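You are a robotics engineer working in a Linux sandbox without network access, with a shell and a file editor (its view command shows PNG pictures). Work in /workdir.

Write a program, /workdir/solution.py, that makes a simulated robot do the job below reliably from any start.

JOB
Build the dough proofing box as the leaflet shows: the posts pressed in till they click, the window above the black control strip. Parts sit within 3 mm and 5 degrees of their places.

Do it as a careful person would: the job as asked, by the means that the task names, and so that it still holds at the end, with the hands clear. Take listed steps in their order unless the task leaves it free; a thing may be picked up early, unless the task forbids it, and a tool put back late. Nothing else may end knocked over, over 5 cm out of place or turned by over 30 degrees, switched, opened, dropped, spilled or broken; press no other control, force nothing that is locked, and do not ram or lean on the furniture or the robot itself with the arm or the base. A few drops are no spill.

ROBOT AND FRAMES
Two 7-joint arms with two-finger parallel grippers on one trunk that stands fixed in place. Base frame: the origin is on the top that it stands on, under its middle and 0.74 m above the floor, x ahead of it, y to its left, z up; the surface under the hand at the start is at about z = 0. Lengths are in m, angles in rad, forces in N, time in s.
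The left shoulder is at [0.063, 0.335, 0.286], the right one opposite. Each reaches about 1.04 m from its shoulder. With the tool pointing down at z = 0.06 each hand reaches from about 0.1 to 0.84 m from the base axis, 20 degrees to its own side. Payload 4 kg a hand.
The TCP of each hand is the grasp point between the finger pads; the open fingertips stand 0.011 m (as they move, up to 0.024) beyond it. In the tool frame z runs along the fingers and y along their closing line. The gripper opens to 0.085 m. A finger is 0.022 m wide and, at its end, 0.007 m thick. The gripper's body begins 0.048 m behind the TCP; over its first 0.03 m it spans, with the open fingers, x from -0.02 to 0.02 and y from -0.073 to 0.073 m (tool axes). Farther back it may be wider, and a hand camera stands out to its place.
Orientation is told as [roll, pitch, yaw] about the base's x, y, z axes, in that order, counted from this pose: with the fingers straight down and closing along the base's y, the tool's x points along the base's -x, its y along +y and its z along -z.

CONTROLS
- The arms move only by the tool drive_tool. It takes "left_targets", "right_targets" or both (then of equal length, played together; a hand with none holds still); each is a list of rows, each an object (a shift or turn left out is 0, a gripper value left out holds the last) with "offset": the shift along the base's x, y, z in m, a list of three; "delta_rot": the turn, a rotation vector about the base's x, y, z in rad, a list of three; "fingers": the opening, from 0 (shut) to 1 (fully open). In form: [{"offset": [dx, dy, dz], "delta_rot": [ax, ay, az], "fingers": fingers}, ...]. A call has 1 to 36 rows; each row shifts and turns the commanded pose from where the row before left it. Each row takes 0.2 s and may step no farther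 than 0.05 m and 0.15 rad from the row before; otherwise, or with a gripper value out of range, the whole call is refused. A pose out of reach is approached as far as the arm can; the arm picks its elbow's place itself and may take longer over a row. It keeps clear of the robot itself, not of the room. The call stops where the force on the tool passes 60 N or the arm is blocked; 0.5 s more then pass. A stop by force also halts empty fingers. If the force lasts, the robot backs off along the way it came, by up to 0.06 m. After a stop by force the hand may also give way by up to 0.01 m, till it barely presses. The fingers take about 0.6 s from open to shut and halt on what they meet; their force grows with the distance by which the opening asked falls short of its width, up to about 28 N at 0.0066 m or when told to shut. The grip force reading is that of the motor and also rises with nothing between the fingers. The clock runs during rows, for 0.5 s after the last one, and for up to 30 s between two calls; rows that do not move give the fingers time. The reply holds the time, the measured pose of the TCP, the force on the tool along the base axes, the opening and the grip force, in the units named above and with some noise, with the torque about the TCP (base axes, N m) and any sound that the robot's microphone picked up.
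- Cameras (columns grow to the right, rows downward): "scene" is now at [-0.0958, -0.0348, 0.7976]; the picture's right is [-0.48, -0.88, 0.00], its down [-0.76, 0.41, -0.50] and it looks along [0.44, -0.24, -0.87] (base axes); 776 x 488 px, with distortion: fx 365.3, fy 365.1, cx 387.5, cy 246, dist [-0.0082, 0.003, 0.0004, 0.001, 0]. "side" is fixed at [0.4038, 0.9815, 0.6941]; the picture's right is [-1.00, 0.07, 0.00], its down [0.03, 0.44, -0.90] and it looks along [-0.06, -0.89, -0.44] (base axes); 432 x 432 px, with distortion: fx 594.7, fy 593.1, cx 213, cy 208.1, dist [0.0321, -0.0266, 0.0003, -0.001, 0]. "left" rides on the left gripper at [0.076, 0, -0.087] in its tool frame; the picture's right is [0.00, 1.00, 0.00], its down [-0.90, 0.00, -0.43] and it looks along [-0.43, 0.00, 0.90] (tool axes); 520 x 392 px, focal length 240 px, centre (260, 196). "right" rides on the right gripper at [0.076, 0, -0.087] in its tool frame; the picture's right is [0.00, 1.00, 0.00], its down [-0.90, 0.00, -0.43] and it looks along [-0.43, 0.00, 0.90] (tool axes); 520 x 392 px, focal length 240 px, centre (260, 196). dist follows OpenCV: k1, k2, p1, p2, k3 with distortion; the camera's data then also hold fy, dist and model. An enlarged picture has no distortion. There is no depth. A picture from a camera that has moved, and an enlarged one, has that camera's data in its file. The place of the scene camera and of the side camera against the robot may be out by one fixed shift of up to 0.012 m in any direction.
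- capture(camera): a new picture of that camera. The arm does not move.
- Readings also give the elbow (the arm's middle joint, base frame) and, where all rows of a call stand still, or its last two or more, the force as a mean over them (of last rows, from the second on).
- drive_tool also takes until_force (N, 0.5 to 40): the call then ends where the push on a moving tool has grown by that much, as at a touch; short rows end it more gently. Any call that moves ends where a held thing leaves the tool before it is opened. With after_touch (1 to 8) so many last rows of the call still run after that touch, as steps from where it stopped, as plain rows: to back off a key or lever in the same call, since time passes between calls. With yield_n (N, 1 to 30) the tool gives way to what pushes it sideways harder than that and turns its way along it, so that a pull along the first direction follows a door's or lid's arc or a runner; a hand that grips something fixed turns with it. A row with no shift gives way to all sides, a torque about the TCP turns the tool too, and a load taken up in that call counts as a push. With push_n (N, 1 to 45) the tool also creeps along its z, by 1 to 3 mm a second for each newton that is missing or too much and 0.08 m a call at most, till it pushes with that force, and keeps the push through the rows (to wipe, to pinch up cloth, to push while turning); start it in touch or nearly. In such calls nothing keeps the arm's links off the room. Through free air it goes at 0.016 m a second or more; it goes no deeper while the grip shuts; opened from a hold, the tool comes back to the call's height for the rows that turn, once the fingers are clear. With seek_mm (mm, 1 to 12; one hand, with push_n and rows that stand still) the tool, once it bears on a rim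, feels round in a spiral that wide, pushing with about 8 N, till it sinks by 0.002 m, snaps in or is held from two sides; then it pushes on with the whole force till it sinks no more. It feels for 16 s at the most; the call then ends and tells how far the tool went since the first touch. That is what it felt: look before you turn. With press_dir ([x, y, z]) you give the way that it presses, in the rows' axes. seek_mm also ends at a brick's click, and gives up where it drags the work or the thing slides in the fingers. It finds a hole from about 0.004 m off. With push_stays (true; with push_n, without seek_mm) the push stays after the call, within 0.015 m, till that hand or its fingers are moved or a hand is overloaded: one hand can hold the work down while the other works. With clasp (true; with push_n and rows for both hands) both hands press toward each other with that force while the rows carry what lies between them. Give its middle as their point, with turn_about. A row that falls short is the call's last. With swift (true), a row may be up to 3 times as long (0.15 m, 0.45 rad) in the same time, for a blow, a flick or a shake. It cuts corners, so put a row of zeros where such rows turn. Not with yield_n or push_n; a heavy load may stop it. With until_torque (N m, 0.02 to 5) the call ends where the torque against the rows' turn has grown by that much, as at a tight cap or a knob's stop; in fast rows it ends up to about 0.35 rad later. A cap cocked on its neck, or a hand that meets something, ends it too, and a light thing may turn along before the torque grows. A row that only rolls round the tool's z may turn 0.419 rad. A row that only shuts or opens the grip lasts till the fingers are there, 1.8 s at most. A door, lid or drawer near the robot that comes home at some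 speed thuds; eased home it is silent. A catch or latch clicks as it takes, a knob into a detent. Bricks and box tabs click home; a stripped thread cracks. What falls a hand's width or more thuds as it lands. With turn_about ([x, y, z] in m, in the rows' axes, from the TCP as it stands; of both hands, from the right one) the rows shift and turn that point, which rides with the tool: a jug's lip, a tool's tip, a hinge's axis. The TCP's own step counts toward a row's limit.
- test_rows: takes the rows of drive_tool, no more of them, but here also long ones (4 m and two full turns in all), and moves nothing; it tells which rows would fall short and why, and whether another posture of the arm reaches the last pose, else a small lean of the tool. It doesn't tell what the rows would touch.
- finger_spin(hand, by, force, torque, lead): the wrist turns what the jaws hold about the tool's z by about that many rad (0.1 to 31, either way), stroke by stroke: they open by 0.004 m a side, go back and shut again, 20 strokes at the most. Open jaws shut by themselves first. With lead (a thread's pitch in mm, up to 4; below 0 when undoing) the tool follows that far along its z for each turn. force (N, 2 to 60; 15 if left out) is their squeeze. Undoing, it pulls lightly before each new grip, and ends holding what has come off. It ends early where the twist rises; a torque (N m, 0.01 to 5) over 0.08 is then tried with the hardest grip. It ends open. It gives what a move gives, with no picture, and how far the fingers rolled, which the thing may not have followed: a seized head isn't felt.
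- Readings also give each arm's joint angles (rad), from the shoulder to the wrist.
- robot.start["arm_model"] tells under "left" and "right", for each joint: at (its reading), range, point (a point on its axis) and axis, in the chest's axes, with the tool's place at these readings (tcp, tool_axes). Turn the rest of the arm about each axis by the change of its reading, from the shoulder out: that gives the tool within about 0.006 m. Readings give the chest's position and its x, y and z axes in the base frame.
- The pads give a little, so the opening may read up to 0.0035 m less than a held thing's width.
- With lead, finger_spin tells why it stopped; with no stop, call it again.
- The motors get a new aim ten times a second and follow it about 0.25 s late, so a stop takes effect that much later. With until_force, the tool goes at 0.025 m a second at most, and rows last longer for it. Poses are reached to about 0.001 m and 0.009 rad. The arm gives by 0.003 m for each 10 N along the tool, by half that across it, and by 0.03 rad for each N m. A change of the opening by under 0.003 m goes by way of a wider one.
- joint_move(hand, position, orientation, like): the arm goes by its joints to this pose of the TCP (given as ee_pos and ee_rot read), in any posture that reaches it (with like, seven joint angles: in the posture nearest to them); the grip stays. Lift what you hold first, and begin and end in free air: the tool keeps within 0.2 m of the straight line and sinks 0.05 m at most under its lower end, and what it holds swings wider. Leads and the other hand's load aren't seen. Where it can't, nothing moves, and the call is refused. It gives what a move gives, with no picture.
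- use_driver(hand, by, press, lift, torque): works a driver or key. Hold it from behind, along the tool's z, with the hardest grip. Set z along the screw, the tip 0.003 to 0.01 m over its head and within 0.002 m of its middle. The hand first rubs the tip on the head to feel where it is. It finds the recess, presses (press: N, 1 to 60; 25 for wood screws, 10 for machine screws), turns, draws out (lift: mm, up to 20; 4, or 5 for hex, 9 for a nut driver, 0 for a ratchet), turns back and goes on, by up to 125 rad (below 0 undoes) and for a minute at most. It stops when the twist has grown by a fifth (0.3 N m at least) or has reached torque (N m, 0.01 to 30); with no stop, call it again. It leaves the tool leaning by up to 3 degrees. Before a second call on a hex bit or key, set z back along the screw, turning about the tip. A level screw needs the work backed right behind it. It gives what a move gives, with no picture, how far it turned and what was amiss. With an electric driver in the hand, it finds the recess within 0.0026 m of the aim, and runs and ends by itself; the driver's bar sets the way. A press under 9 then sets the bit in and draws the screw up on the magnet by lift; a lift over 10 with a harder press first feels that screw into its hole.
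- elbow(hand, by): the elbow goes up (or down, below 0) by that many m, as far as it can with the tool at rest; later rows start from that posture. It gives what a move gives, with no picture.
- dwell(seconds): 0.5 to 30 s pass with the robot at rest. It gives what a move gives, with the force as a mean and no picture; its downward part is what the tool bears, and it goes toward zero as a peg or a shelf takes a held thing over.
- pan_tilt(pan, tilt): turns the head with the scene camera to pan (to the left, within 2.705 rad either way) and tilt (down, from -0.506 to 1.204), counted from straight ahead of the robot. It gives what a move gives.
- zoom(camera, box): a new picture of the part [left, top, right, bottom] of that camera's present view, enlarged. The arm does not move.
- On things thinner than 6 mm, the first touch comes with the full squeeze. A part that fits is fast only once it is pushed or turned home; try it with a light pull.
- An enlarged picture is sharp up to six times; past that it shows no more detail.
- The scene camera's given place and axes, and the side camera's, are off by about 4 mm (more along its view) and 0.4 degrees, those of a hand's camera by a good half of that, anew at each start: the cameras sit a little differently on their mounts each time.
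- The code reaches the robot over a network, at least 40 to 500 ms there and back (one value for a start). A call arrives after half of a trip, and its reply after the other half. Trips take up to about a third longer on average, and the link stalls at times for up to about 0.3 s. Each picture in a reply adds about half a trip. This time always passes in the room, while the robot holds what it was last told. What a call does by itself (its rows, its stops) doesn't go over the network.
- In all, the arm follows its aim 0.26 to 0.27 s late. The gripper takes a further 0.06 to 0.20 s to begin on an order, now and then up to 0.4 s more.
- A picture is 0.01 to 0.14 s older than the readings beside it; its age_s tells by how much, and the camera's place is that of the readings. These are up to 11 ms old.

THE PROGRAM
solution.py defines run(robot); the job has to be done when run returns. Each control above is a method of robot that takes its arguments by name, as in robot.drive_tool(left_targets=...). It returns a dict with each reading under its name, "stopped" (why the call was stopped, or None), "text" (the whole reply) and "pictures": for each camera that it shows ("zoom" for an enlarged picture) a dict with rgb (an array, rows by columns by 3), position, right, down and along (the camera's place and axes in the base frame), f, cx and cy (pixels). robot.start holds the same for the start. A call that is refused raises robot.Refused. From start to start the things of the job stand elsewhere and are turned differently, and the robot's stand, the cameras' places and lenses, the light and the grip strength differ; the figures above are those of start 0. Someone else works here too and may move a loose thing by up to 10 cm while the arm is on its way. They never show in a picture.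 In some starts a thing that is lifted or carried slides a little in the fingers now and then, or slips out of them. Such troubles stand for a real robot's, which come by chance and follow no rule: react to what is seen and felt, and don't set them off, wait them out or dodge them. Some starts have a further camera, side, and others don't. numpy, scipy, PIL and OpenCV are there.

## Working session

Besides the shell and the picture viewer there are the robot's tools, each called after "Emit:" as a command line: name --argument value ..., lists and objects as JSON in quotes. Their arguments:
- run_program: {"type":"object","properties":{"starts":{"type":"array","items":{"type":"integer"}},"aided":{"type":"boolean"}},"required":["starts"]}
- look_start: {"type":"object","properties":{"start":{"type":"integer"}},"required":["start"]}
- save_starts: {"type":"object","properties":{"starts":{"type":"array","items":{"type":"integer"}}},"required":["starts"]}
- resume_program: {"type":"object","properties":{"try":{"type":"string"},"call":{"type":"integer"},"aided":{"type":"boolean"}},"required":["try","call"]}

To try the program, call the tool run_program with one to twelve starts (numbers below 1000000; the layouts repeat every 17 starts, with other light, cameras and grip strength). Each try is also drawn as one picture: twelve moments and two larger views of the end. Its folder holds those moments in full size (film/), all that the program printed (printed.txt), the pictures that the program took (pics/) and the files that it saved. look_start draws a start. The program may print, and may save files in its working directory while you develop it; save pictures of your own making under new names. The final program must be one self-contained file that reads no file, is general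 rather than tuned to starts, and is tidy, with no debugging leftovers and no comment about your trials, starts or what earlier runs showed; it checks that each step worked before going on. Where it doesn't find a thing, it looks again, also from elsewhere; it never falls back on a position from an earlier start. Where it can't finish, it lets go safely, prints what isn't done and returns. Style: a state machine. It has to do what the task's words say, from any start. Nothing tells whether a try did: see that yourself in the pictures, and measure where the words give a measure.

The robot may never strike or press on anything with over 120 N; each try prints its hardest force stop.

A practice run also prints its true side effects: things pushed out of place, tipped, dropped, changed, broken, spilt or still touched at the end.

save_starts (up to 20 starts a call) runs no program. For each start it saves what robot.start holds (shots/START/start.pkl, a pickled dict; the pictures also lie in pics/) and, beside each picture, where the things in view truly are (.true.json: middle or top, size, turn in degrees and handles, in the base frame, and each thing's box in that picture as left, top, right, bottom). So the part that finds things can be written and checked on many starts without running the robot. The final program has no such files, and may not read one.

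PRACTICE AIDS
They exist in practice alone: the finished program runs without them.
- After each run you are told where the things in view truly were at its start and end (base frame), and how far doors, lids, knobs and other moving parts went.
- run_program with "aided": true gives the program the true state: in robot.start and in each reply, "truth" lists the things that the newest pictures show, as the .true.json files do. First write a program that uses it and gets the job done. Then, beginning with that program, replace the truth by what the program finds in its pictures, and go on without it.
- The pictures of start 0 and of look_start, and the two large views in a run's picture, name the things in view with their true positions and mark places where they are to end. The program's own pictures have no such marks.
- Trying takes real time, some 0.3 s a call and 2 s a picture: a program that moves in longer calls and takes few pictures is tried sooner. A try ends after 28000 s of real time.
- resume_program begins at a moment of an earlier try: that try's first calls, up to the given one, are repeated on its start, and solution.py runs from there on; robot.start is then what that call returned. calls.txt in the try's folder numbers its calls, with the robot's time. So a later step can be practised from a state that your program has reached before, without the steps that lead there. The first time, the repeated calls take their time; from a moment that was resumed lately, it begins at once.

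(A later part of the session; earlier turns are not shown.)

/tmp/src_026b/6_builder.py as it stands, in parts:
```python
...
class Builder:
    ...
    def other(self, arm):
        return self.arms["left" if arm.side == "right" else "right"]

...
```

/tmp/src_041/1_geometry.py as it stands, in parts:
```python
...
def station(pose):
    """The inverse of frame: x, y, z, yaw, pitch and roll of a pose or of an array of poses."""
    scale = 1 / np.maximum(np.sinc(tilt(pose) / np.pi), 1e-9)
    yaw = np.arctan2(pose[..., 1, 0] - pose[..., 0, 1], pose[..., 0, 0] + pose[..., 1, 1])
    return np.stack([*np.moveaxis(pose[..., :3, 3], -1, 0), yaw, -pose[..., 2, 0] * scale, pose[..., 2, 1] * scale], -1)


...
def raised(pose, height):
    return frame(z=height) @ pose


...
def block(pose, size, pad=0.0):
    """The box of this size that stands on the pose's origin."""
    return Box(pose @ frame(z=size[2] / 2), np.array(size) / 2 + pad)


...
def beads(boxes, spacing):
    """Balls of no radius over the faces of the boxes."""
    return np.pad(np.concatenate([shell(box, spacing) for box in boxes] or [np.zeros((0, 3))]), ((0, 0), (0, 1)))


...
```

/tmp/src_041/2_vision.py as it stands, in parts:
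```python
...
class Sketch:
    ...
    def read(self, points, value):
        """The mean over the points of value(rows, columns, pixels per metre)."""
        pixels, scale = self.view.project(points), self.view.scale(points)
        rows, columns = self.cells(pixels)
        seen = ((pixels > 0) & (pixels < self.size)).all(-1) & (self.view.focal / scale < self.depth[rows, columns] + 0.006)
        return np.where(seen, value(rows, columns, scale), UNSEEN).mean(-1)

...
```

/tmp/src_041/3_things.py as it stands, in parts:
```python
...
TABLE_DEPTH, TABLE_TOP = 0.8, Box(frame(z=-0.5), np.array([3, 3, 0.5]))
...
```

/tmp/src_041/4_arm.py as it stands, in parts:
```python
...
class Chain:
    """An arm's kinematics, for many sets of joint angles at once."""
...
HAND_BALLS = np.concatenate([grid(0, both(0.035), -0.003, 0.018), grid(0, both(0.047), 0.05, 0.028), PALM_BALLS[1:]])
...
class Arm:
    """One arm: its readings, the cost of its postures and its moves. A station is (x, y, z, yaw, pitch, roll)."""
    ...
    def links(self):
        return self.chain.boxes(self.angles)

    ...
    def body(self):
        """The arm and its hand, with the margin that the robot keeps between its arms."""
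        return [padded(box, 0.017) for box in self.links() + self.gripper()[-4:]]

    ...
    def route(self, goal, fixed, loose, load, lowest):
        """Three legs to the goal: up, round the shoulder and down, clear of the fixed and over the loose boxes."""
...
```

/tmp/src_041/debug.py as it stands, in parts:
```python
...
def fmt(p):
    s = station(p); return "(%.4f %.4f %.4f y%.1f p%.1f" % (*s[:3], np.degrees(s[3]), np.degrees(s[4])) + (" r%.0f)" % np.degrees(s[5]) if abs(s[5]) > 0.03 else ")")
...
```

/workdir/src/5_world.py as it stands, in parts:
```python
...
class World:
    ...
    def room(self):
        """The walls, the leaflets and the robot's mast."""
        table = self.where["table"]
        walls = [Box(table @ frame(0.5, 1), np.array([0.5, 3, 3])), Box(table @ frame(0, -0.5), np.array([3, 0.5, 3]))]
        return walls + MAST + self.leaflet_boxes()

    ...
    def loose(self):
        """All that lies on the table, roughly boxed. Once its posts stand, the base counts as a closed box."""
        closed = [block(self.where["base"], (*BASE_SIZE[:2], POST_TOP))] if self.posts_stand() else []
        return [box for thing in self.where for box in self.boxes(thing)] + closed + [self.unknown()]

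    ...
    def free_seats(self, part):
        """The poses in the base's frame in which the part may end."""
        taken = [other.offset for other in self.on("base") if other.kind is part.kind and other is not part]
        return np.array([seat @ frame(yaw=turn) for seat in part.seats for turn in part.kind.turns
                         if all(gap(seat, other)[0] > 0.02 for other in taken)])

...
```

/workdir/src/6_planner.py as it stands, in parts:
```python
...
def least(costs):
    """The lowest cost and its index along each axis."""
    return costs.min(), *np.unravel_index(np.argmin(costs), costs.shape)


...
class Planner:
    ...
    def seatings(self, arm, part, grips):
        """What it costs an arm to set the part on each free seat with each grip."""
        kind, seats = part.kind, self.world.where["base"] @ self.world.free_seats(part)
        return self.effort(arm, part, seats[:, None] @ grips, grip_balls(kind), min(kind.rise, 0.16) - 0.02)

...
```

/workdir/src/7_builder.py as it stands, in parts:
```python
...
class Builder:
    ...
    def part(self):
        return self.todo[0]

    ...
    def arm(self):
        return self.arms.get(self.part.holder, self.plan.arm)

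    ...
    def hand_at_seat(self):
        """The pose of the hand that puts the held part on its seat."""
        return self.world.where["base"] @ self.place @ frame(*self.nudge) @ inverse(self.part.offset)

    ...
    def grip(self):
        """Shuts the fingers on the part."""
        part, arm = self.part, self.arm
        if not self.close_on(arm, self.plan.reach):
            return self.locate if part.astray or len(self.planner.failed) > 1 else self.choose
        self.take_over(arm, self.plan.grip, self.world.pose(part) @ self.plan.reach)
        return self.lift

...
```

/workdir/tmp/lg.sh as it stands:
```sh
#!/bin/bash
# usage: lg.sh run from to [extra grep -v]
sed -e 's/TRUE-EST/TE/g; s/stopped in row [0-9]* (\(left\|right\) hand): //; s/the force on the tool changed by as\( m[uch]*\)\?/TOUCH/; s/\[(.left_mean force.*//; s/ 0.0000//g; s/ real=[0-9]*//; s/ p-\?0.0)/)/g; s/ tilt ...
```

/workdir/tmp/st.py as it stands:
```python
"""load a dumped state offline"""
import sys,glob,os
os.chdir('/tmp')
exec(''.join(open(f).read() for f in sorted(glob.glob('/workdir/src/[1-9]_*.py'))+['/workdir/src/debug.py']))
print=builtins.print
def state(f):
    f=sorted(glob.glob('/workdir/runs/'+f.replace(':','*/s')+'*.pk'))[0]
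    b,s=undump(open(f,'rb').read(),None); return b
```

Emit:
run_program --starts '[1005,1006,1007,1008,1009,1010,1011,1012,1013,1014,1015,1016]' --aided false

```text
start 1005: the program ran to its end; ended at 793 s after 383 calls; force stops 0; side effects: none; picture: runs/042_start1005/film.png
truly, at the start (base frame, m): proofer base middle [0.276, 0.222, 0.02], turned -179.0 degrees; water pan middle [0.3, -0.319, 0.008], turned -3.0 degrees; slatted rack middle [0.459, -0.149, 0.015], turned -171.0 degrees; proofer lid middle [0.216, -0.081, 0.019], turned -137.0 degrees; clear window panel middle [0.275, 0.416, 0.065], turned -81.0 degrees; short side panel middle [0.316, 0.422, 0.065], turned -81.0 degrees; short side panel middle [0.358, 0.428, 0.065], turned -81.0 degrees; long back panel middle [0.399, 0.434, 0.065], turned -81.0 degrees; corner post middle [0.495, 0.488, 0.076], turned -89.0 degrees; corner post middle [0.497, 0.433, 0.076], turned -89.0 degrees; corner post middle [0.498, 0.378, 0.076], turned -89.0 degrees; corner post middle [0.499, 0.323, 0.076], turned -89.0 degrees; spindle middle [0.479, 0.745, 0.085], turned -90.0 degrees; crank knob middle [0.469, 0.65, 0.021], turned 90.0 degrees; spindle cap middle [0.369, 0.67, 0.009], turned 90.0 degrees; thumb nut middle [0.369, 0.74, 0.009], turned 90.0 degrees
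truly, at the end (base frame, m): proofer base middle [0.276, 0.224, 0.02], turned -178.0 degrees; water pan middle [0.276, 0.223, 0.042], turned 2.0 degrees; slatted rack middle [0.276, 0.225, 0.049], turned -178.0 degrees; proofer lid middle [0.277, 0.224, 0.16], turned -178.0 degrees; clear window panel middle [0.274, 0.294, 0.091], turned -178.0 degrees; short side panel middle [0.181, 0.221, 0.091], turned 92.0 degrees; short side panel middle [0.371, 0.228, 0.091], turned 92.0 degrees; long back panel middle [0.277, 0.154, 0.091], turned -178.0 degrees; corner post middle [0.179, 0.291, 0.082], turned 2.0 degrees; corner post middle [0.183, 0.151, 0.082], turned 92.0 degrees; corner post middle [0.373, 0.157, 0.082], turned -178.0 degrees; corner post middle [0.369, 0.297, 0.082], turned 1.0 degrees; feed worm middle [0.279, 0.66, 0.016], turned -90.0 degrees; ring burr middle [0.279, 0.74, 0.01], turned -90.0 degrees; cone burr middle [0.269, 0.83, 0.012], turned -90.0 degrees; spindle cap middle [0.369, 0.67, 0.009], turned 90.0 degrees
Trouble: the side panel 2 may have turned in the fingers
The proofing box is built.

start 1006: the program ran to its end; ended at 707 s after 339 calls; force stops 0; side effects: none; picture: runs/042_start1006/film.png
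truly, at the start (base frame, m): proofer base middle [0.313, 0.024, 0.02], turned 8.0 degrees; water pan middle [0.317, -0.481, 0.008], turned 78.0 degrees; slatted rack middle [0.568, -0.347, 0.015], turned 171.0 degrees; proofer lid middle [0.29, -0.262, 0.019], turned 33.0 degrees; clear window panel middle [0.277, 0.265, 0.065], turned -73.0 degrees; short side panel middle [0.317, 0.277, 0.065], turned -73.0 degrees; short side panel middle [0.358, 0.289, 0.065], turned -73.0 degrees; long back panel middle [0.398, 0.301, 0.065], turned -73.0 degrees; corner post middle [0.491, 0.387, 0.076], turned -92.0 degrees; corner post middle [0.489, 0.332, 0.076], turned -92.0 degrees; corner post middle [0.488, 0.277, 0.076], turned -92.0 degrees; corner post middle [0.486, 0.222, 0.076], turned -92.0 degrees; leaflet middle [0.628, -0.034, 0.133], turned -92.0 degrees; post stand middle [0.488, 0.305, 0.013], turned -92.0 degrees; crank knob middle [0.469, 0.45, 0.021], turned 90.0 degrees; panel stand middle [0.337, 0.283, 0.015], turned -73.0 degrees
truly, at the end (base frame, m): proofer base middle [0.313, 0.024, 0.02], turned 8.0 degrees; water pan middle [0.313, 0.024, 0.042], turned -172.0 degrees; slatted rack middle [0.314, 0.025, 0.049], turned -172.0 degrees; proofer lid middle [0.313, 0.026, 0.16], turned 8.0 degrees; clear window panel middle [0.323, -0.045, 0.091], turned -172.0 degrees; short side panel middle [0.408, 0.038, 0.091], turned -82.0 degrees; short side panel middle [0.22, 0.011, 0.091], turned -82.0 degrees; long back panel middle [0.302, 0.093, 0.091], turned 8.0 degrees; corner post middle [0.397, 0.107, 0.082], turned -172.0 degrees; corner post middle [0.417, -0.031, 0.082], turned 98.0 degrees; corner post middle [0.209, 0.08, 0.082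], turned -82.0 degrees; corner post middle [0.23, -0.059, 0.082], turned -82.0 degrees; cone burr middle [0.269, 0.63, 0.012], turned -90.0 degrees; grind spacer middle [0.269, 0.705, 0.005], turned -90.0 degrees; ring burr middle [0.279, 0.54, 0.01], turned -90.0 degrees; bearing bush middle [0.359, 0.685, 0.016], turned -90.0 degrees
The proofing box is built.

start 1007: the program ran to its end; ended at 690 s after 348 calls; force stops 0; side effects: none; picture: runs/042_start1007/film.png
truly, at the start (base frame, m): proofer base middle [0.279, -0.353, 0.02], turned -113.0 degrees; water pan middle [0.314, -0.913, 0.008], turned -104.0 degrees; slatted rack middle [0.374, -0.648, 0.015], turned -157.0 degrees; proofer lid middle [0.09, -0.632, 0.019], turned -18.0 degrees; clear window panel middle [0.11, -0.113, 0.065], turned -82.0 degrees; short side panel middle [0.152, -0.107, 0.065], turned -82.0 degrees; short side panel middle [0.193, -0.101, 0.065], turned -82.0 degrees; long back panel middle [0.235, -0.096, 0.065], turned -82.0 degrees; corner post middle [0.341, 0.036, 0.076], turned -81.0 degrees; corner post middle [0.35, -0.018, 0.076], turned -81.0 degrees; corner post middle [0.358, -0.073, 0.076], turned -81.0 degrees; corner post middle [0.366, -0.127, 0.076], turned -81.0 degrees; leaflet middle [0.567, -0.32, 0.133], turned -81.0 degrees; spindle middle [0.429, 0.195, 0.085], turned -90.0 degrees; crank knob middle [0.419, 0.1, 0.021], turned 90.0 degrees; post stand middle [0.354, -0.045, 0.013], turned -81.0 degrees
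truly, at the end (base frame, m): proofer base middle [0.278, -0.353, 0.02], turned -113.0 degrees; water pan middle [0.277, -0.353, 0.042], turned -113.0 degrees; slatted rack middle [0.278, -0.353, 0.049], turned -113.0 degrees; proofer lid middle [0.279, -0.353, 0.16], turned 67.0 degrees; clear window panel middle [0.214, -0.324, 0.091], turned -113.0 degrees; short side panel middle [0.24, -0.44, 0.091], turned 157.0 degrees; short side panel middle [0.315, -0.265, 0.091], turned 157.0 degrees; long back panel middle [0.342, -0.381, 0.091], turned -113.0 degrees; corner post middle [0.176, -0.412, 0.082], turned -23.0 degrees; corner post middle [0.252, -0.238, 0.082], turned -114.0 degrees; corner post middle [0.38, -0.293, 0.082], turned 157.0 degrees; corner post middle [0.305, -0.468, 0.082], turned 157.0 degrees; mill foot middle [0.299, 0.53, 0.075], turned -90.0 degrees
The proofing box is built.

start 1008: the program ran to its end; ended at 972 s after 443 calls; force stops 0; side effects: none; picture: runs/042_start1008/film.png
truly, at the start (base frame, m): proofer base middle [0.358, -0.016, 0.02], turned -118.0 degrees; water pan middle [0.37, -0.513, 0.008], turned -78.0 degrees; slatted rack middle [0.617, -0.327, 0.015], turned -155.0 degrees; proofer lid middle [0.335, -0.316, 0.019], turned 16.0 degrees; clear window panel middle [0.287, 0.286, 0.065], turned -90.0 degrees; short side panel middle [0.329, 0.285, 0.065], turned -90.0 degrees; short side panel middle [0.371, 0.285, 0.065], turned -90.0 degrees; long back panel middle [0.413, 0.285, 0.065], turned -90.0 degrees; corner post middle [0.491, 0.389, 0.076], turned -94.0 degrees; corner post middle [0.487, 0.335, 0.076], turned -94.0 degrees; corner post middle [0.483, 0.28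, 0.076], turned -94.0 degrees; corner post middle [0.479, 0.225, 0.076], turned -94.0 degrees; post stand middle [0.485, 0.307, 0.013], turned -94.0 degrees; leaflet middle [0.642, -0.012, 0.133], turned -90.0 degrees; panel stand middle [0.35, 0.285, 0.015], turned -90.0 degrees; crank knob middle [0.469, 0.45, 0.021], turned 90.0 degrees
truly, at the end (base frame, m): proofer base middle [0.358, -0.016, 0.02], turned -118.0 degrees; water pan middle [0.357, -0.016, 0.042], turned -118.0 degrees; slatted rack middle [0.358, -0.015, 0.049], turned 63.0 degrees; proofer lid middle [0.357, -0.015, 0.16], turned 62.0 degrees; clear window panel middle [0.297, 0.017, 0.091], turned -118.0 degrees; short side panel middle [0.313, -0.1, 0.091], turned -28.0 degrees; short side panel middle [0.401, 0.068, 0.091], turned -28.0 degrees; long back panel middle [0.421, -0.048, 0.091], turned -118.0 degrees; corner post middle [0.252, -0.067, 0.082], turned 152.0 degrees; corner post middle [0.376, -0.132, 0.082], turned 152.0 degrees; corner post middle [0.34, 0.101, 0.082], turned -27.0 degrees; corner post middle [0.464, 0.036, 0.082], turned -28.0 degrees; cone burr middle [0.269, 0.63, 0.012], turned -90.0 degrees; grind spacer middle [0.269, 0.705, 0.005], turned -90.0 degrees; ring burr middle [0.279, 0.54, 0.01], turned -90.0 degrees; bearing bush middle [0.359, 0.685, 0.016], turned -90.0 degrees
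Trouble: the rack has left the fingers
Trouble: the left arm has no clear way
Trouble: the left arm has no clear way
Trouble: the left arm has no clear way
The proofing box is built.

start 1009: the program ran to its end; ended at 824 s after 427 calls; force stops 0; side effects: none; picture: runs/042_start1009/film.png
truly, at the start (base frame, m): proofer base middle [0.233, 0.0, 0.02], turned 180.0 degrees; water pan middle [0.271, -0.477, 0.008], turned -63.0 degrees; slatted rack middle [0.441, -0.384, 0.015], turned 85.0 degrees; proofer lid middle [0.253, -0.29, 0.019], turned -92.0 degrees; clear window panel middle [0.199, 0.279, 0.065], turned -51.0 degrees; short side panel middle [0.232, 0.305, 0.065], turned -51.0 degrees; short side panel middle [0.265, 0.332, 0.065], turned -51.0 degrees; long back panel middle [0.297, 0.358, 0.065], turned -51.0 degrees; corner post middle [0.431, 0.371, 0.076], turned -92.0 degrees; corner post middle [0.429, 0.316, 0.076], turned -92.0 degrees; corner post middle [0.427, 0.261, 0.076], turned -92.0 degrees; corner post middle [0.424, 0.206, 0.076], turned -92.0 degrees; leaflet middle [0.593, -0.045, 0.133], turned -90.0 degrees; post stand middle [0.428, 0.288, 0.013], turned -92.0 degrees; panel stand middle [0.248, 0.318, 0.015], turned -51.0 degrees; crank knob middle [0.419, 0.5, 0.021], turned 90.0 degrees
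truly, at the end (base frame, m): proofer base middle [0.233, 0.0, 0.02], turned 180.0 degrees; water pan middle [0.232, 0.001, 0.042], turned 0.0 degrees; slatted rack middle [0.232, 0.0, 0.049], turned 180.0 degrees; proofer lid middle [0.234, 0.0, 0.16], turned 0.0 degrees; clear window panel middle [0.232, 0.07, 0.091], turned 0.0 degrees; short side panel middle [0.138, 0.001, 0.091], turned -90.0 degrees; short side panel middle [0.327, -0.001, 0.091], turned -90.0 degrees; long back panel middle [0.231, -0.07, 0.091], turned 0.0 degrees; corner post middle [0.137, -0.069, 0.082], turned 179.0 degrees; corner post middle [0.138, 0.071, 0.082], turned 180.0 degrees; corner post middle [0.327, -0.07, 0.082], turned -90.0 degrees; corner post middle [0.328, 0.07, 0.082], turned -90.0 degrees; cone burr middle [0.219, 0.68, 0.012], turned -90.0 degrees; ring burr middle [0.229, 0.59, 0.01], turned -90.0 degrees; feed worm middle [0.229, 0.51, 0.016], turned -90.0 degrees; bearing bush middle [0.309, 0.735, 0.016], turned -90.0 degrees
Trouble: the rack has left the fingers
Trouble: the post 4 has left the fingers
The proofing box is built.

start 1010: the program ran to its end; ended at 664 s after 354 calls; force stops 0; side effects: none; picture: runs/042_start1010/film.png
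truly, at the start (base frame, m): proofer base middle [0.241, 0.046, 0.02], turned -27.0 degrees; water pan middle [0.272, -0.383, 0.008], turned 11.0 degrees; slatted rack middle [0.573, -0.339, 0.015], turned 168.0 degrees; proofer lid middle [0.248, -0.224, 0.019], turned 172.0 degrees; clear window panel middle [0.237, 0.337, 0.065], turned -121.0 degrees; short side panel middle [0.273, 0.315, 0.065], turned -121.0 degrees; short side panel middle [0.309, 0.294, 0.065], turned -121.0 degrees; long back panel middle [0.345, 0.272, 0.065], turned -121.0 degrees; corner post middle [0.519, 0.424, 0.076], turned -89.0 degrees; corner post middle [0.519, 0.369, 0.076], turned -89.0 degrees; corner post middle [0.52, 0.314, 0.076], turned -89.0 degrees; corner post middle [0.521, 0.259, 0.076], turned -89.0 degrees; leaflet middle [0.585, -0.012, 0.133], turned -82.0 degrees; spindle middle [0.479, 0.595, 0.085], turned -90.0 degrees; crank knob middle [0.469, 0.5, 0.021], turned 90.0 degrees; spindle stand middle [0.479, 0.595, 0.013], turned 90.0 degrees
truly, at the end (base frame, m): proofer base middle [0.241, 0.046, 0.02], turned -27.0 degrees; water pan middle [0.241, 0.046, 0.042], turned 153.0 degrees; slatted rack middle [0.241, 0.046, 0.049], turned -27.0 degrees; proofer lid middle [0.241, 0.044, 0.16], turned 153.0 degrees; clear window panel middle [0.208, -0.016, 0.091], turned -27.0 degrees; short side panel middle [0.325, 0.004, 0.091], turned -117.0 degrees; short side panel middle [0.156, 0.089, 0.091], turned 63.0 degrees; long back panel middle [0.272, 0.109, 0.091], turned 153.0 degrees; corner post middle [0.124, 0.026, 0.082], turned 153.0 degrees; corner post middle [0.187, 0.151, 0.082], turned 153.0 degrees; corner post middle [0.294, -0.059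, 0.082], turned 153.0 degrees; corner post middle [0.357, 0.066, 0.082], turned 153.0 degrees; cone burr middle [0.269, 0.68, 0.012], turned -90.0 degrees; ring burr middle [0.279, 0.59, 0.01], turned -90.0 degrees; feed worm middle [0.279, 0.51, 0.016], turned -90.0 degrees; bearing bush middle [0.359, 0.735, 0.016], turned -90.0 degrees
The proofing box is built.

start 1011: the program ran to its end; ended at 825 s after 456 calls; force stops 0; side effects: none; picture: runs/042_start1011/film.png
truly, at the start (base frame, m): proofer base middle [0.222, -0.029, 0.02], turned -8.0 degrees; water pan middle [0.305, -0.565, 0.008], turned -7.0 degrees; slatted rack middle [0.561, -0.342, 0.015], turned 146.0 degrees; proofer lid middle [0.272, -0.334, 0.019], turned -168.0 degrees; clear window panel middle [0.213, 0.288, 0.065], turned -123.0 degrees; short side panel middle [0.248, 0.264, 0.065], turned -123.0 degrees; short side panel middle [0.283, 0.241, 0.065], turned -123.0 degrees; long back panel middle [0.318, 0.218, 0.065], turned -123.0 degrees; corner post middle [0.451, 0.305, 0.076], turned -95.0 degrees; corner post middle [0.445, 0.25, 0.076], turned -95.0 degrees; corner post middle [0.44, 0.195, 0.076], turned -95.0 degrees; corner post middle [0.435, 0.141, 0.076], turned -95.0 degrees; post stand middle [0.443, 0.223, 0.013], turned -95.0 degrees; crank knob middle [0.469, 0.45, 0.021], turned 90.0 degrees; spindle middle [0.479, 0.545, 0.085], turned -90.0 degrees; leaflet middle [0.627, 0.019, 0.133], turned -90.0 degrees
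truly, at the end (base frame, m): proofer base middle [0.222, -0.029, 0.02], turned -8.0 degrees; water pan middle [0.222, -0.029, 0.042], turned -8.0 degrees; slatted rack middle [0.223, -0.028, 0.049], turned 172.0 degrees; proofer lid middle [0.223, -0.031, 0.16], turned 172.0 degrees; clear window panel middle [0.212, -0.099, 0.091], turned 172.0 degrees; short side panel middle [0.127, -0.017, 0.091], turned -98.0 degrees; short side panel middle [0.316, -0.043, 0.091], turned -98.0 degrees; long back panel middle [0.231, 0.04, 0.091], turned 172.0 degrees; corner post middle [0.118, -0.086, 0.082], turned 82.0 degrees; corner post middle [0.307, -0.112, 0.082], turned -98.0 degrees; corner post middle [0.137, 0.053, 0.082], turned -8.0 degrees; corner post middle [0.326, 0.027, 0.082], turned -98.0 degrees; cone burr middle [0.269, 0.63, 0.012], turned -90.0 degrees; grind spacer middle [0.269, 0.705, 0.005], turned -90.0 degrees; ring burr middle [0.279, 0.54, 0.01], turned -90.0 degrees; bearing bush middle [0.359, 0.685, 0.016], turned -90.0 degrees
Trouble: the post 2 has left the fingers
The proofing box is built.

start 1012: the program ran to its end; ended at 782 s after 384 calls; force stops 0; side effects: none; picture: runs/042_start1012/film.png
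truly, at the start (base frame, m): proofer base middle [0.382, -0.241, 0.02], turned -88.0 degrees; water pan middle [0.411, -0.71, 0.008], turned -6.0 degrees; slatted rack middle [0.491, -0.558, 0.015], turned 2.0 degrees; proofer lid middle [0.219, -0.542, 0.019], turned 1.0 degrees; clear window panel middle [0.245, 0.082, 0.065], turned -89.0 degrees; short side panel middle [0.287, 0.082, 0.065], turned -89.0 degrees; short side panel middle [0.329, 0.083, 0.065], turned -89.0 degrees; long back panel middle [0.371, 0.083, 0.065], turned -89.0 degrees; corner post middle [0.475, 0.186, 0.076], turned -93.0 degrees; corner post middle [0.471, 0.131, 0.076], turned -93.0 degrees; corner post middle [0.468, 0.076, 0.076], turned -93.0 degrees; corner post middle [0.465, 0.021, 0.076], turned -93.0 degrees; post stand middle [0.47, 0.103, 0.013], turned -93.0 degrees; leaflet middle [0.631, -0.203, 0.133], turned -90.0 degrees; crank knob middle [0.469, 0.25, 0.021], turned 90.0 degrees; panel stand middle [0.308, 0.082, 0.015], turned -89.0 degrees
truly, at the end (base frame, m): proofer base middle [0.382, -0.241, 0.02], turned -88.0 degrees; water pan middle [0.383, -0.241, 0.042], turned 91.0 degrees; slatted rack middle [0.382, -0.241, 0.049], turned 92.0 degrees; proofer lid middle [0.383, -0.24, 0.16], turned 92.0 degrees; clear window panel middle [0.312, -0.244, 0.091], turned -88.0 degrees; short side panel middle [0.38, -0.146, 0.091], turned -178.0 degrees; short side panel middle [0.384, -0.337, 0.091], turned -178.0 degrees; long back panel middle [0.452, -0.239, 0.091], turned -88.0 degrees; corner post middle [0.309, -0.148, 0.082], turned 2.0 degrees; corner post middle [0.449, -0.144, 0.082], turned -179.0 degrees; corner post middle [0.315, -0.338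, 0.082], turned -178.0 degrees; corner post middle [0.455, -0.334, 0.082], turned -178.0 degrees; mill foot middle [0.349, 0.68, 0.075], turned -90.0 degrees; grind spacer middle [0.269, 0.505, 0.005], turned -90.0 degrees; cone burr middle [0.269, 0.43, 0.012], turned -90.0 degrees; bearing bush middle [0.359, 0.485, 0.016], turned -90.0 degrees
Trouble: the post 4 has left the fingers
The proofing box is built.

start 1013: the program ran to its end; ended at 691 s after 344 calls; force stops 0; side effects: none; picture: runs/042_start1013/film.png
truly, at the start (base frame, m): proofer base middle [0.341, -0.348, 0.02], turned 16.0 degrees; water pan middle [0.336, -0.829, 0.008], turned 162.0 degrees; slatted rack middle [0.567, -0.703, 0.015], turned -1.0 degrees; proofer lid middle [0.163, -0.643, 0.019], turned 158.0 degrees; clear window panel middle [0.179, -0.062, 0.065], turned -103.0 degrees; short side panel middle [0.219, -0.071, 0.065], turned -103.0 degrees; short side panel middle [0.26, -0.08, 0.065], turned -103.0 degrees; long back panel middle [0.301, -0.09, 0.065], turned -103.0 degrees; corner post middle [0.412, 0.029, 0.076], turned -74.0 degrees; corner post middle [0.427, -0.024, 0.076], turned -74.0 degrees; corner post middle [0.442, -0.077, 0.076], turned -74.0 degrees; corner post middle [0.457, -0.13, 0.076], turned -74.0 degrees; post stand middle [0.434, -0.051, 0.013], turned -74.0 degrees; leaflet middle [0.612, -0.215, 0.133], turned -89.0 degrees; crank knob middle [0.469, 0.15, 0.021], turned 90.0 degrees; spindle middle [0.479, 0.245, 0.085], turned -90.0 degrees
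truly, at the end (base frame, m): proofer base middle [0.341, -0.348, 0.02], turned 16.0 degrees; water pan middle [0.34, -0.349, 0.042], turned -164.0 degrees; slatted rack middle [0.341, -0.347, 0.049], turned 16.0 degrees; proofer lid middle [0.341, -0.348, 0.16], turned -165.0 degrees; clear window panel middle [0.359, -0.416, 0.091], turned -164.0 degrees; short side panel middle [0.249, -0.373, 0.091], turned 106.0 degrees; short side panel middle [0.432, -0.322, 0.091], turned 106.0 degrees; long back panel middle [0.321, -0.281, 0.091], turned -164.0 degrees; corner post middle [0.23, -0.306, 0.082], turned -74.0 degrees; corner post middle [0.268, -0.441, 0.082], turned -164.0 degrees; corner post middle [0.451, -0.39, 0.082], turned -165.0 degrees; corner post middle [0.414, -0.255, 0.082], turned -164.0 degrees; mill foot middle [0.349, 0.58, 0.075], turned -90.0 degrees
The proofing box is built.

start 1014: the program ran to its end; ended at 660 s after 350 calls; force stops 0; side effects: none; picture: runs/042_start1014/film.png
truly, at the start (base frame, m): proofer base middle [0.277, -0.245, 0.02], turned -152.0 degrees; water pan middle [0.264, -0.709, 0.008], turned 34.0 degrees; slatted rack middle [0.571, -0.626, 0.015], turned -111.0 degrees; proofer lid middle [0.217, -0.505, 0.019], turned -178.0 degrees; clear window panel middle [0.258, 0.096, 0.065], turned -121.0 degrees; short side panel middle [0.294, 0.075, 0.065], turned -121.0 degrees; short side panel middle [0.33, 0.053, 0.065], turned -121.0 degrees; long back panel middle [0.366, 0.032, 0.065], turned -121.0 degrees; corner post middle [0.484, 0.106, 0.076], turned -86.0 degrees; corner post middle [0.488, 0.051, 0.076], turned -86.0 degrees; corner post middle [0.492,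 -0.004, 0.076], turned -86.0 degrees; corner post middle [0.496, -0.059, 0.076], turned -86.0 degrees; panel stand middle [0.312, 0.064, 0.015], turned -121.0 degrees; post stand middle [0.49, 0.024, 0.013], turned -86.0 degrees; leaflet middle [0.653, -0.219, 0.133], turned -90.0 degrees; crank knob middle [0.469, 0.25, 0.021], turned 90.0 degrees
truly, at the end (base frame, m): proofer base middle [0.277, -0.245, 0.02], turned -152.0 degrees; water pan middle [0.277, -0.246, 0.042], turned -152.0 degrees; slatted rack middle [0.277, -0.245, 0.049], turned 28.0 degrees; proofer lid middle [0.276, -0.244, 0.16], turned -152.0 degrees; clear window panel middle [0.243, -0.184, 0.091], turned -152.0 degrees; short side panel middle [0.193, -0.29, 0.091], turned -62.0 degrees; short side panel middle [0.361, -0.201, 0.091], turned 118.0 degrees; long back panel middle [0.309, -0.307, 0.091], turned -152.0 degrees; corner post middle [0.225, -0.351, 0.082], turned -62.0 degrees; corner post middle [0.16, -0.228, 0.082], turned 28.0 degrees; corner post middle [0.393, -0.263, 0.082], turned -152.0 degrees; corner post middle [0.328, -0.139, 0.082], turned -152.0 degrees; mill foot middle [0.349, 0.68, 0.075], turned -90.0 degrees; grind spacer middle [0.269, 0.505, 0.005], turned -90.0 degrees; cone burr middle [0.269, 0.43, 0.012], turned -90.0 degrees; bearing bush middle [0.359, 0.485, 0.016], turned -90.0 degrees
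The proofing box is built.

start 1015: the program ran to its end; ended at 794 s after 347 calls; force stops 0; side effects: none; picture: runs/042_start1015/film.png
truly, at the start (base frame, m): proofer base middle [0.231, -0.518, 0.02], turned 141.0 degrees; water pan middle [0.312, -1.044, 0.008], turned -88.0 degrees; slatted rack middle [0.557, -0.856, 0.015], turned -78.0 degrees; proofer lid middle [0.24, -0.823, 0.019], turned -161.0 degrees; clear window panel middle [0.21, -0.216, 0.065], turned -107.0 degrees; short side panel middle [0.25, -0.228, 0.065], turned -107.0 degrees; short side panel middle [0.29, -0.241, 0.065], turned -107.0 degrees; long back panel middle [0.331, -0.253, 0.065], turned -107.0 degrees; corner post middle [0.46, -0.198, 0.076], turned -89.0 degrees; corner post middle [0.461, -0.253, 0.076], turned -89.0 degrees; corner post middle [0.462, -0.308, 0.076], turned -89.0 degrees; corner post middle [0.463, -0.363, 0.076], turned -89.0 degrees; leaflet middle [0.631, -0.532, 0.133], turned -94.0 degrees; spindle middle [0.479, 0.045, 0.085], turned -90.0 degrees; crank knob middle [0.469, -0.05, 0.021], turned 90.0 degrees; spindle stand middle [0.479, 0.045, 0.013], turned 90.0 degrees
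truly, at the end (base frame, m): proofer base middle [0.231, -0.518, 0.02], turned 142.0 degrees; water pan middle [0.231, -0.517, 0.042], turned 142.0 degrees; slatted rack middle [0.231, -0.518, 0.049], turned 142.0 degrees; proofer lid middle [0.231, -0.517, 0.16], turned 142.0 degrees; clear window panel middle [0.273, -0.463, 0.091], turned 142.0 degrees; short side panel middle [0.157, -0.458, 0.091], turned 52.0 degrees; short side panel middle [0.306, -0.576, 0.091], turned 52.0 degrees; long back panel middle [0.186, -0.572, 0.091], turned 142.0 degrees; corner post middle [0.2, -0.404, 0.082], turned -38.0 degrees; corner post middle [0.113, -0.514, 0.082], turned 141.0 degrees; corner post middle [0.262, -0.632, 0.082], turned 142.0 degrees; corner post middle [0.349, -0.522, 0.082], turned -39.0 degrees; flour pan middle [0.304, 0.595, 0.013], turned -90.0 degrees
The proofing box is built.

start 1016: the program ran to its end; ended at 613 s after 342 calls; force stops 0; side effects: none; picture: runs/042_start1016/film.png
truly, at the start (base frame, m): proofer base middle [0.41, -0.054, 0.02], turned 176.0 degrees; water pan middle [0.179, -0.542, 0.008], turned 115.0 degrees; slatted rack middle [0.567, -0.409, 0.015], turned -92.0 degrees; proofer lid middle [0.287, -0.32, 0.019], turned -164.0 degrees; clear window panel middle [0.192, 0.223, 0.065], turned -96.0 degrees; short side panel middle [0.234, 0.219, 0.065], turned -96.0 degrees; short side panel middle [0.276, 0.215, 0.065], turned -96.0 degrees; long back panel middle [0.317, 0.21, 0.065], turned -96.0 degrees; corner post middle [0.438, 0.324, 0.076], turned -95.0 degrees; corner post middle [0.433, 0.27, 0.076], turned -95.0 degrees; corner post middle [0.428, 0.215, 0.076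], turned -95.0 degrees; corner post middle [0.423, 0.16, 0.076], turned -95.0 degrees; post stand middle [0.431, 0.242, 0.013], turned -95.0 degrees; leaflet middle [0.647, -0.059, 0.133], turned -90.0 degrees; panel stand middle [0.255, 0.217, 0.015], turned -96.0 degrees; crank knob middle [0.469, 0.45, 0.021], turned 90.0 degrees
truly, at the end (base frame, m): proofer base middle [0.411, -0.053, 0.02], turned 176.0 degrees; slatted rack middle [0.411, -0.053, 0.049], turned -4.0 degrees; proofer lid middle [0.412, -0.054, 0.16], turned 176.0 degrees; clear window panel middle [0.415, 0.016, 0.091], turned 176.0 degrees; short side panel middle [0.506, -0.06, 0.091], turned -94.0 degrees; short side panel middle [0.316, -0.046, 0.091], turned -94.0 degrees; long back panel middle [0.406, -0.123, 0.091], turned -4.0 degrees; corner post middle [0.311, -0.116, 0.082], turned 86.0 degrees; corner post middle [0.51, 0.009, 0.082], turned -4.0 degrees; corner post middle [0.321, 0.023, 0.082], turned -94.0 degrees; corner post middle [0.5, -0.13, 0.082], turned 176.0 degrees; cone burr middle [0.269, 0.63, 0.012], turned -90.0 degrees; grind spacer middle [0.269, 0.705, 0.005], turned -90.0 degrees; ring burr middle [0.279, 0.54, 0.01], turned -90.0 degrees; bearing bush middle [0.359, 0.685, 0.016], turned -90.0 degrees; thumb nut middle [0.369, 0.61, 0.009], turned 90.0 degrees
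The proofing box is built.
```

```bash
cd /workdir; bash tmp/sm2.sh 042; bash tmp/lg.sh 042_start1008 0 2000 | grep -v "measure \|find " | grep -B7 -A3 "no clear" | cut -c1-200 | head -70; ls runs/042_start1008 | grep -v "pk"
```

```text
== 042_start1005
r r1 {side panel 2 may have} recover287 inspect287 r
== 042_start1006

== 042_start1007

== 042_start1008
== 042_start1009
== 042_start1010

== 042_start1011
r r4 
 LOST post 2#202 locate203 [T 0.30 -0.15 0.035] Fetc-r7 inspect240 PLACED
== 042_start1012

 LOST post 4#177 locate178 [T 0.33 -0.07 0.010] Fetc-l9 inspect218 PLACED
== 042_start1013

== 042_start1014

== 042_start1015

== 042_start1016

 plan Fetch left cost 2.56 reach(0.0000 0.0400 y150.0) grip(0.0000 0.0400 y150.0) 
#359 t=785 APPROACH lid
 #366 l (0.3342 -0.3179 0.0410 y-14.2) F [0.7, -0.5, -0.3] T [0.02, 0.0, 0.03] op 0.064 
 #370 l (0.3352 -0.3173 0.0405 y-14.1 p0.1) F [-0.1, 1.0, 1.0] T [-0.27, 0.14, 0.01] op 0.0297 
#370 t=807 LIFT lid
 #372 hold 1.00 nominal fit p-0.1
#372 t=809 CARRY lid
Trouble: the left arm has no clear way
#372 t=809 RECOVER lid
#372 t=809 INSPECT lid
Trouble: the left arm has no clear way
#372 t=809 RECOVER lid
#372 t=809 INSPECT lid
Trouble: the left arm has no clear way
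#372 t=809 RECOVER lid
#372 t=809 SET_DOWN lid
#373 t=822 LET_GO lid
calls.txt
film
film.png
log.txt
pics
printed.txt
solution.pyTraceback (most recent call last):
  File "<stdin>", line 12, in <module>
AttributeError: 'NoneType' object has no attribute 'groups'
Traceback (most recent call last):
  File "<stdin>", line 12, in <module>
AttributeError: 'NoneType' object has no attribute 'groups'
```

View /workdir/runs/042_start1008/film.png

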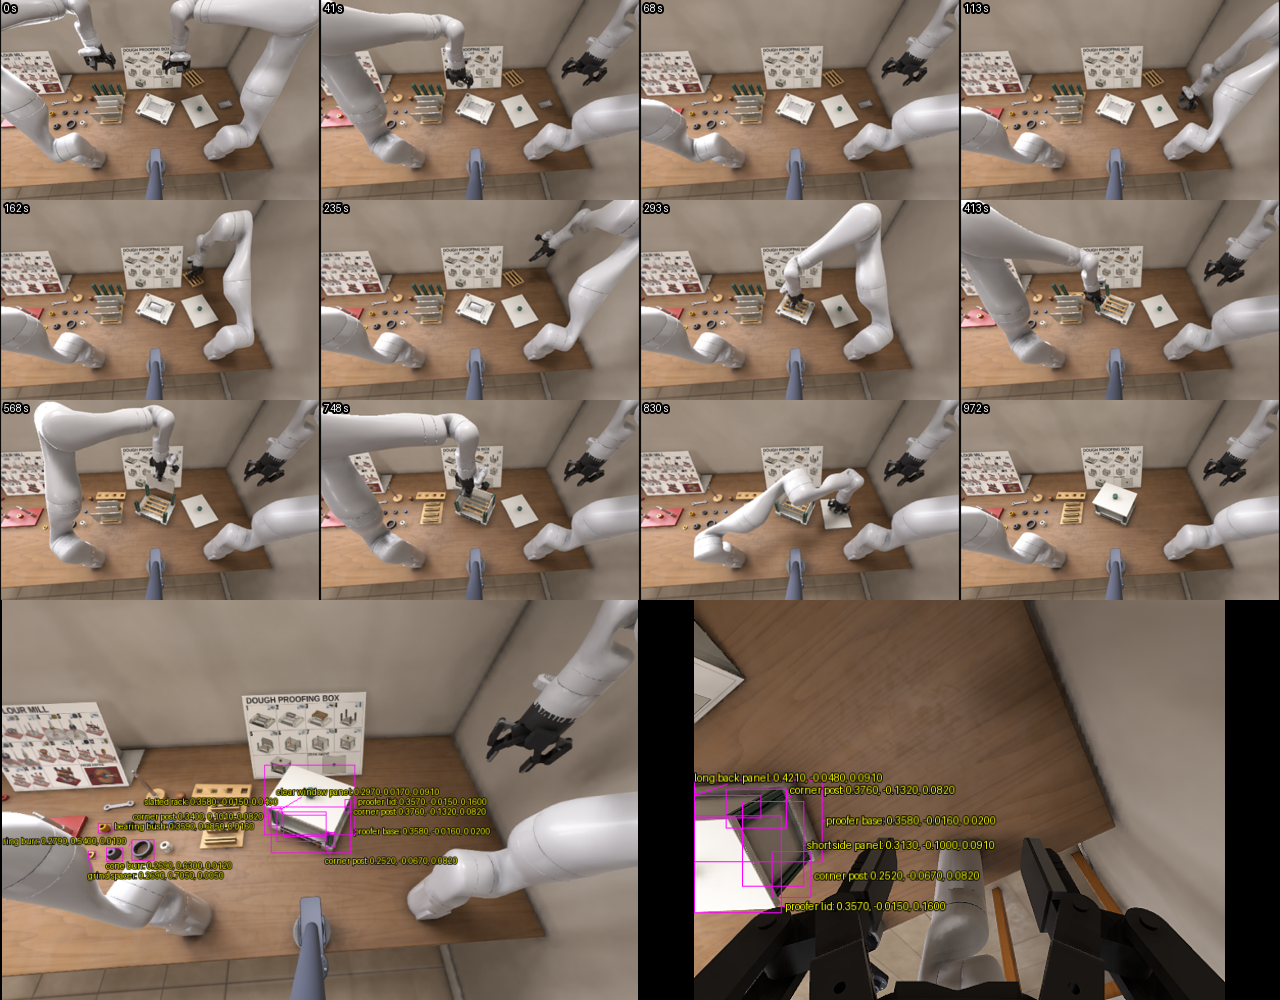

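```bash
cd /workdir; sed -i 's/\.\*tilt (\\d+) +(?:TRUE/.*tilt (\\d+) *(?:TRUE/' tmp/sm2.sh; bash tmp/sm2.sh 042_start100[89]; bash tmp/lg.sh 042_start1008 372 2000 | grep -v "measure \|find " | tail -32 | cut -c1-170; cat > tmp/x.py <<'E'
exec(open('/workdir/tmp/st.py').read())
b=state('042_start1008:372_carry'); w=b.world; part=b.part; arm=b.arm
cost,index,_=least(b.planner.seatings(arm,part,part.grip[None])); b.place=w.free_seats(part)[index]
goal=raised(b.hand_at_seat(), max(part.kind.entry+0.034,0.1)-b.place[2,3]); print(fmt(arm.pose),fmt(goal),fmt(arm.other.pose),arm.angles,cost)
load = beads([block(part.offset, part.kind.size)], 0.03) + [0, 0, 0, 0.01]
fixed = w.room() + arm.links()[:1] + arm.other.body()
old=Arm.clearance
def cl(self,paths,joints,boxes,balls=HAND_BALLS):
    r=np.array([old(self,paths,joints,[bx],balls) for bx in boxes]); k=np.argmax(r.min(0)); print(len(boxes),len(balls),np.round(r[:,k],3)[r[:,k]<0.03],np.flatnonzero(r[:,k]<0.03)); return r.min(0)
Arm.clearance=cl
of=Chain.follow
def fo(self,*a,**k):
    r=of(self,*a,**k); print('miss',np.round(np.sort(r[2])[:8],3)); return r
Chain.follow=fo
try: arm.route(station(goal),fixed,w.loose()+[TABLE_TOP],load,0.065-(load[:,:3]@goal[2,:3]).min())
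except Trouble as t: print(t)
print(len(w.room()),len(fixed))
E
python3 tmp/x.py
```

```text
== 042_start1008

 LOST rack#75 locate76 [T 0.62 -0.33 0.015] Fetc-r2 PLACED {left arm has no clear} recover372 inspect372 {left arm has no clear} recover372 inspect372 {left arm has no clear} recover372 set_dow372 let_go373 locate376 [T 0.31 -0.28 0.019] r
== 042_start1009

 LOST rack#77 locate78 [T 0.44 -0.38 0.014] Fetc-r1 PLACED 
 LOST post 4#221 locate222 [T 0.43 0.37 0.075] Fetc-l0 inspect259 PLACED
#373 t=822 LET_GO lid
 #374 l (0.3155 -0.2846 0.0403 y-29.8 p-0.1) F [-0.7, -0.1, -2.8] T [-0.03, 0.02, 0.01] op 0.0297 TOUCH 
 #375 l (0.3156 -0.2847 0.0406 y-29.8 p-0.1) F [-1.4, -0.6, -0.6] T [0.0, -0.02, 0.02] op 0.0644 
#376 t=833 LOCATE lid
 #394 spot (0.3145 -0.2846 0.0192 y-179.9)
 #409 confirm True 0.94/699 (0.3142 -0.2846 0.0189 y-179.9 p0.1) tilt 0 
 plan Fetch right cost 1.06 reach(0.0000 0.0412 y180.0 p8.6) grip(0.0000 0.0412 y180.0 p8.6) 
#409 t=902 APPROACH lid
 #415 r (0.3147 -0.2837 0.0417 y-0.1 p8.6) F [-0.1, 0.4, 0.4] T [-0.06, 0.04, 0.0] op 0.0645 
 #419 r (0.3135 -0.2842 0.0417 y-0.1 p8.6) F [0.8, 0.8, 0.3] T [-0.06, -0.03, 0.05] op 0.0299 
#419 t=920 LIFT lid
 #421 hold 1.00 nominal fit p0.1
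#421 t=923 CARRY lid
 seat (0.0000 0.1410 y0.0) hand (0.3578 -0.0182 0.2241 y62.1 p8.9)
#422 t=929 ALIGN lid
 #423 hold 1.00 nominal fit p0.0
 #425 r (0.3573 -0.0179 0.1963 y62.1 p8.4) F [0.1, 0.0, -2.6] T [-0.01, 0.0, 0.0] op 0.0299 
 #429 r (0.3591 -0.0167 0.1893 y61.7 p9.1) F [1.3, -1.2, -1.4] T [-0.11, 0.03, -0.18] op 0.0299 TOUCH 
 #430 hold 0.81 nominal fit p-0.1
 over seat 7.4 False
#430 t=942 RETRY lid
 nudge [0. 0.] aim error [-1.7991 -0.5292]
#431 t=945 ALIGN lid
 #432 hold 1.00 nominal fit p-0.6
 #434 r (0.3590 -0.0198 0.1958 y59.5 p8.0) F [0.0, 0.2, -2.4] T [0.01, 0.04, 0.0] op 0.0299 
 #438 r (0.3549 -0.0196 0.1827 y59.5 p8.0) F [0.7, 0.4, 0.2] T [-0.07, -0.17, -0.05] op 0.0299 
 #439 r (0.3551 -0.0186 0.1827 y59.5 p8.0) F [-1.3, -0.8, 3.2] T [0.21, 0.28, 0.05] op 0.0299 TOUCH 
 over seat 0.0 False
 #440 r (0.3541 -0.0189 0.1816 y59.9 p8.0) F [-0.6, -0.3, 0.4] T [-0.01, 0.0, 0.02] op 0.0643 
 placed lid fit 1.00/150 [-1.5 -1.6 0.2 -4.3]
#442 t=967 FINISH 
The proofing box is built.
(0.3352 -0.3163 0.0745 y-14.1 p0.1) (0.3577 -0.0169 0.2226 y32.4 p0.2) (0.2900 -0.4704 0.3588 y-31.5 p-0.3) [ 1.229  1.211  0.276  0.525 -0.258  1.428 -0.845] 0.20275646602253283
miss [0.    0.    0.    0.015 0.133 0.135 0.145 0.145]
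15 10 [0.028 0.013] [11 12]
31 164 [0.022] [12]
miss [0.    0.    0.    0.    0.    0.001 0.001 0.001]
15 10 [0.028 0.013] [11 12]
31 164 [0.022] [12]
the left arm has no clear way
6 15
```

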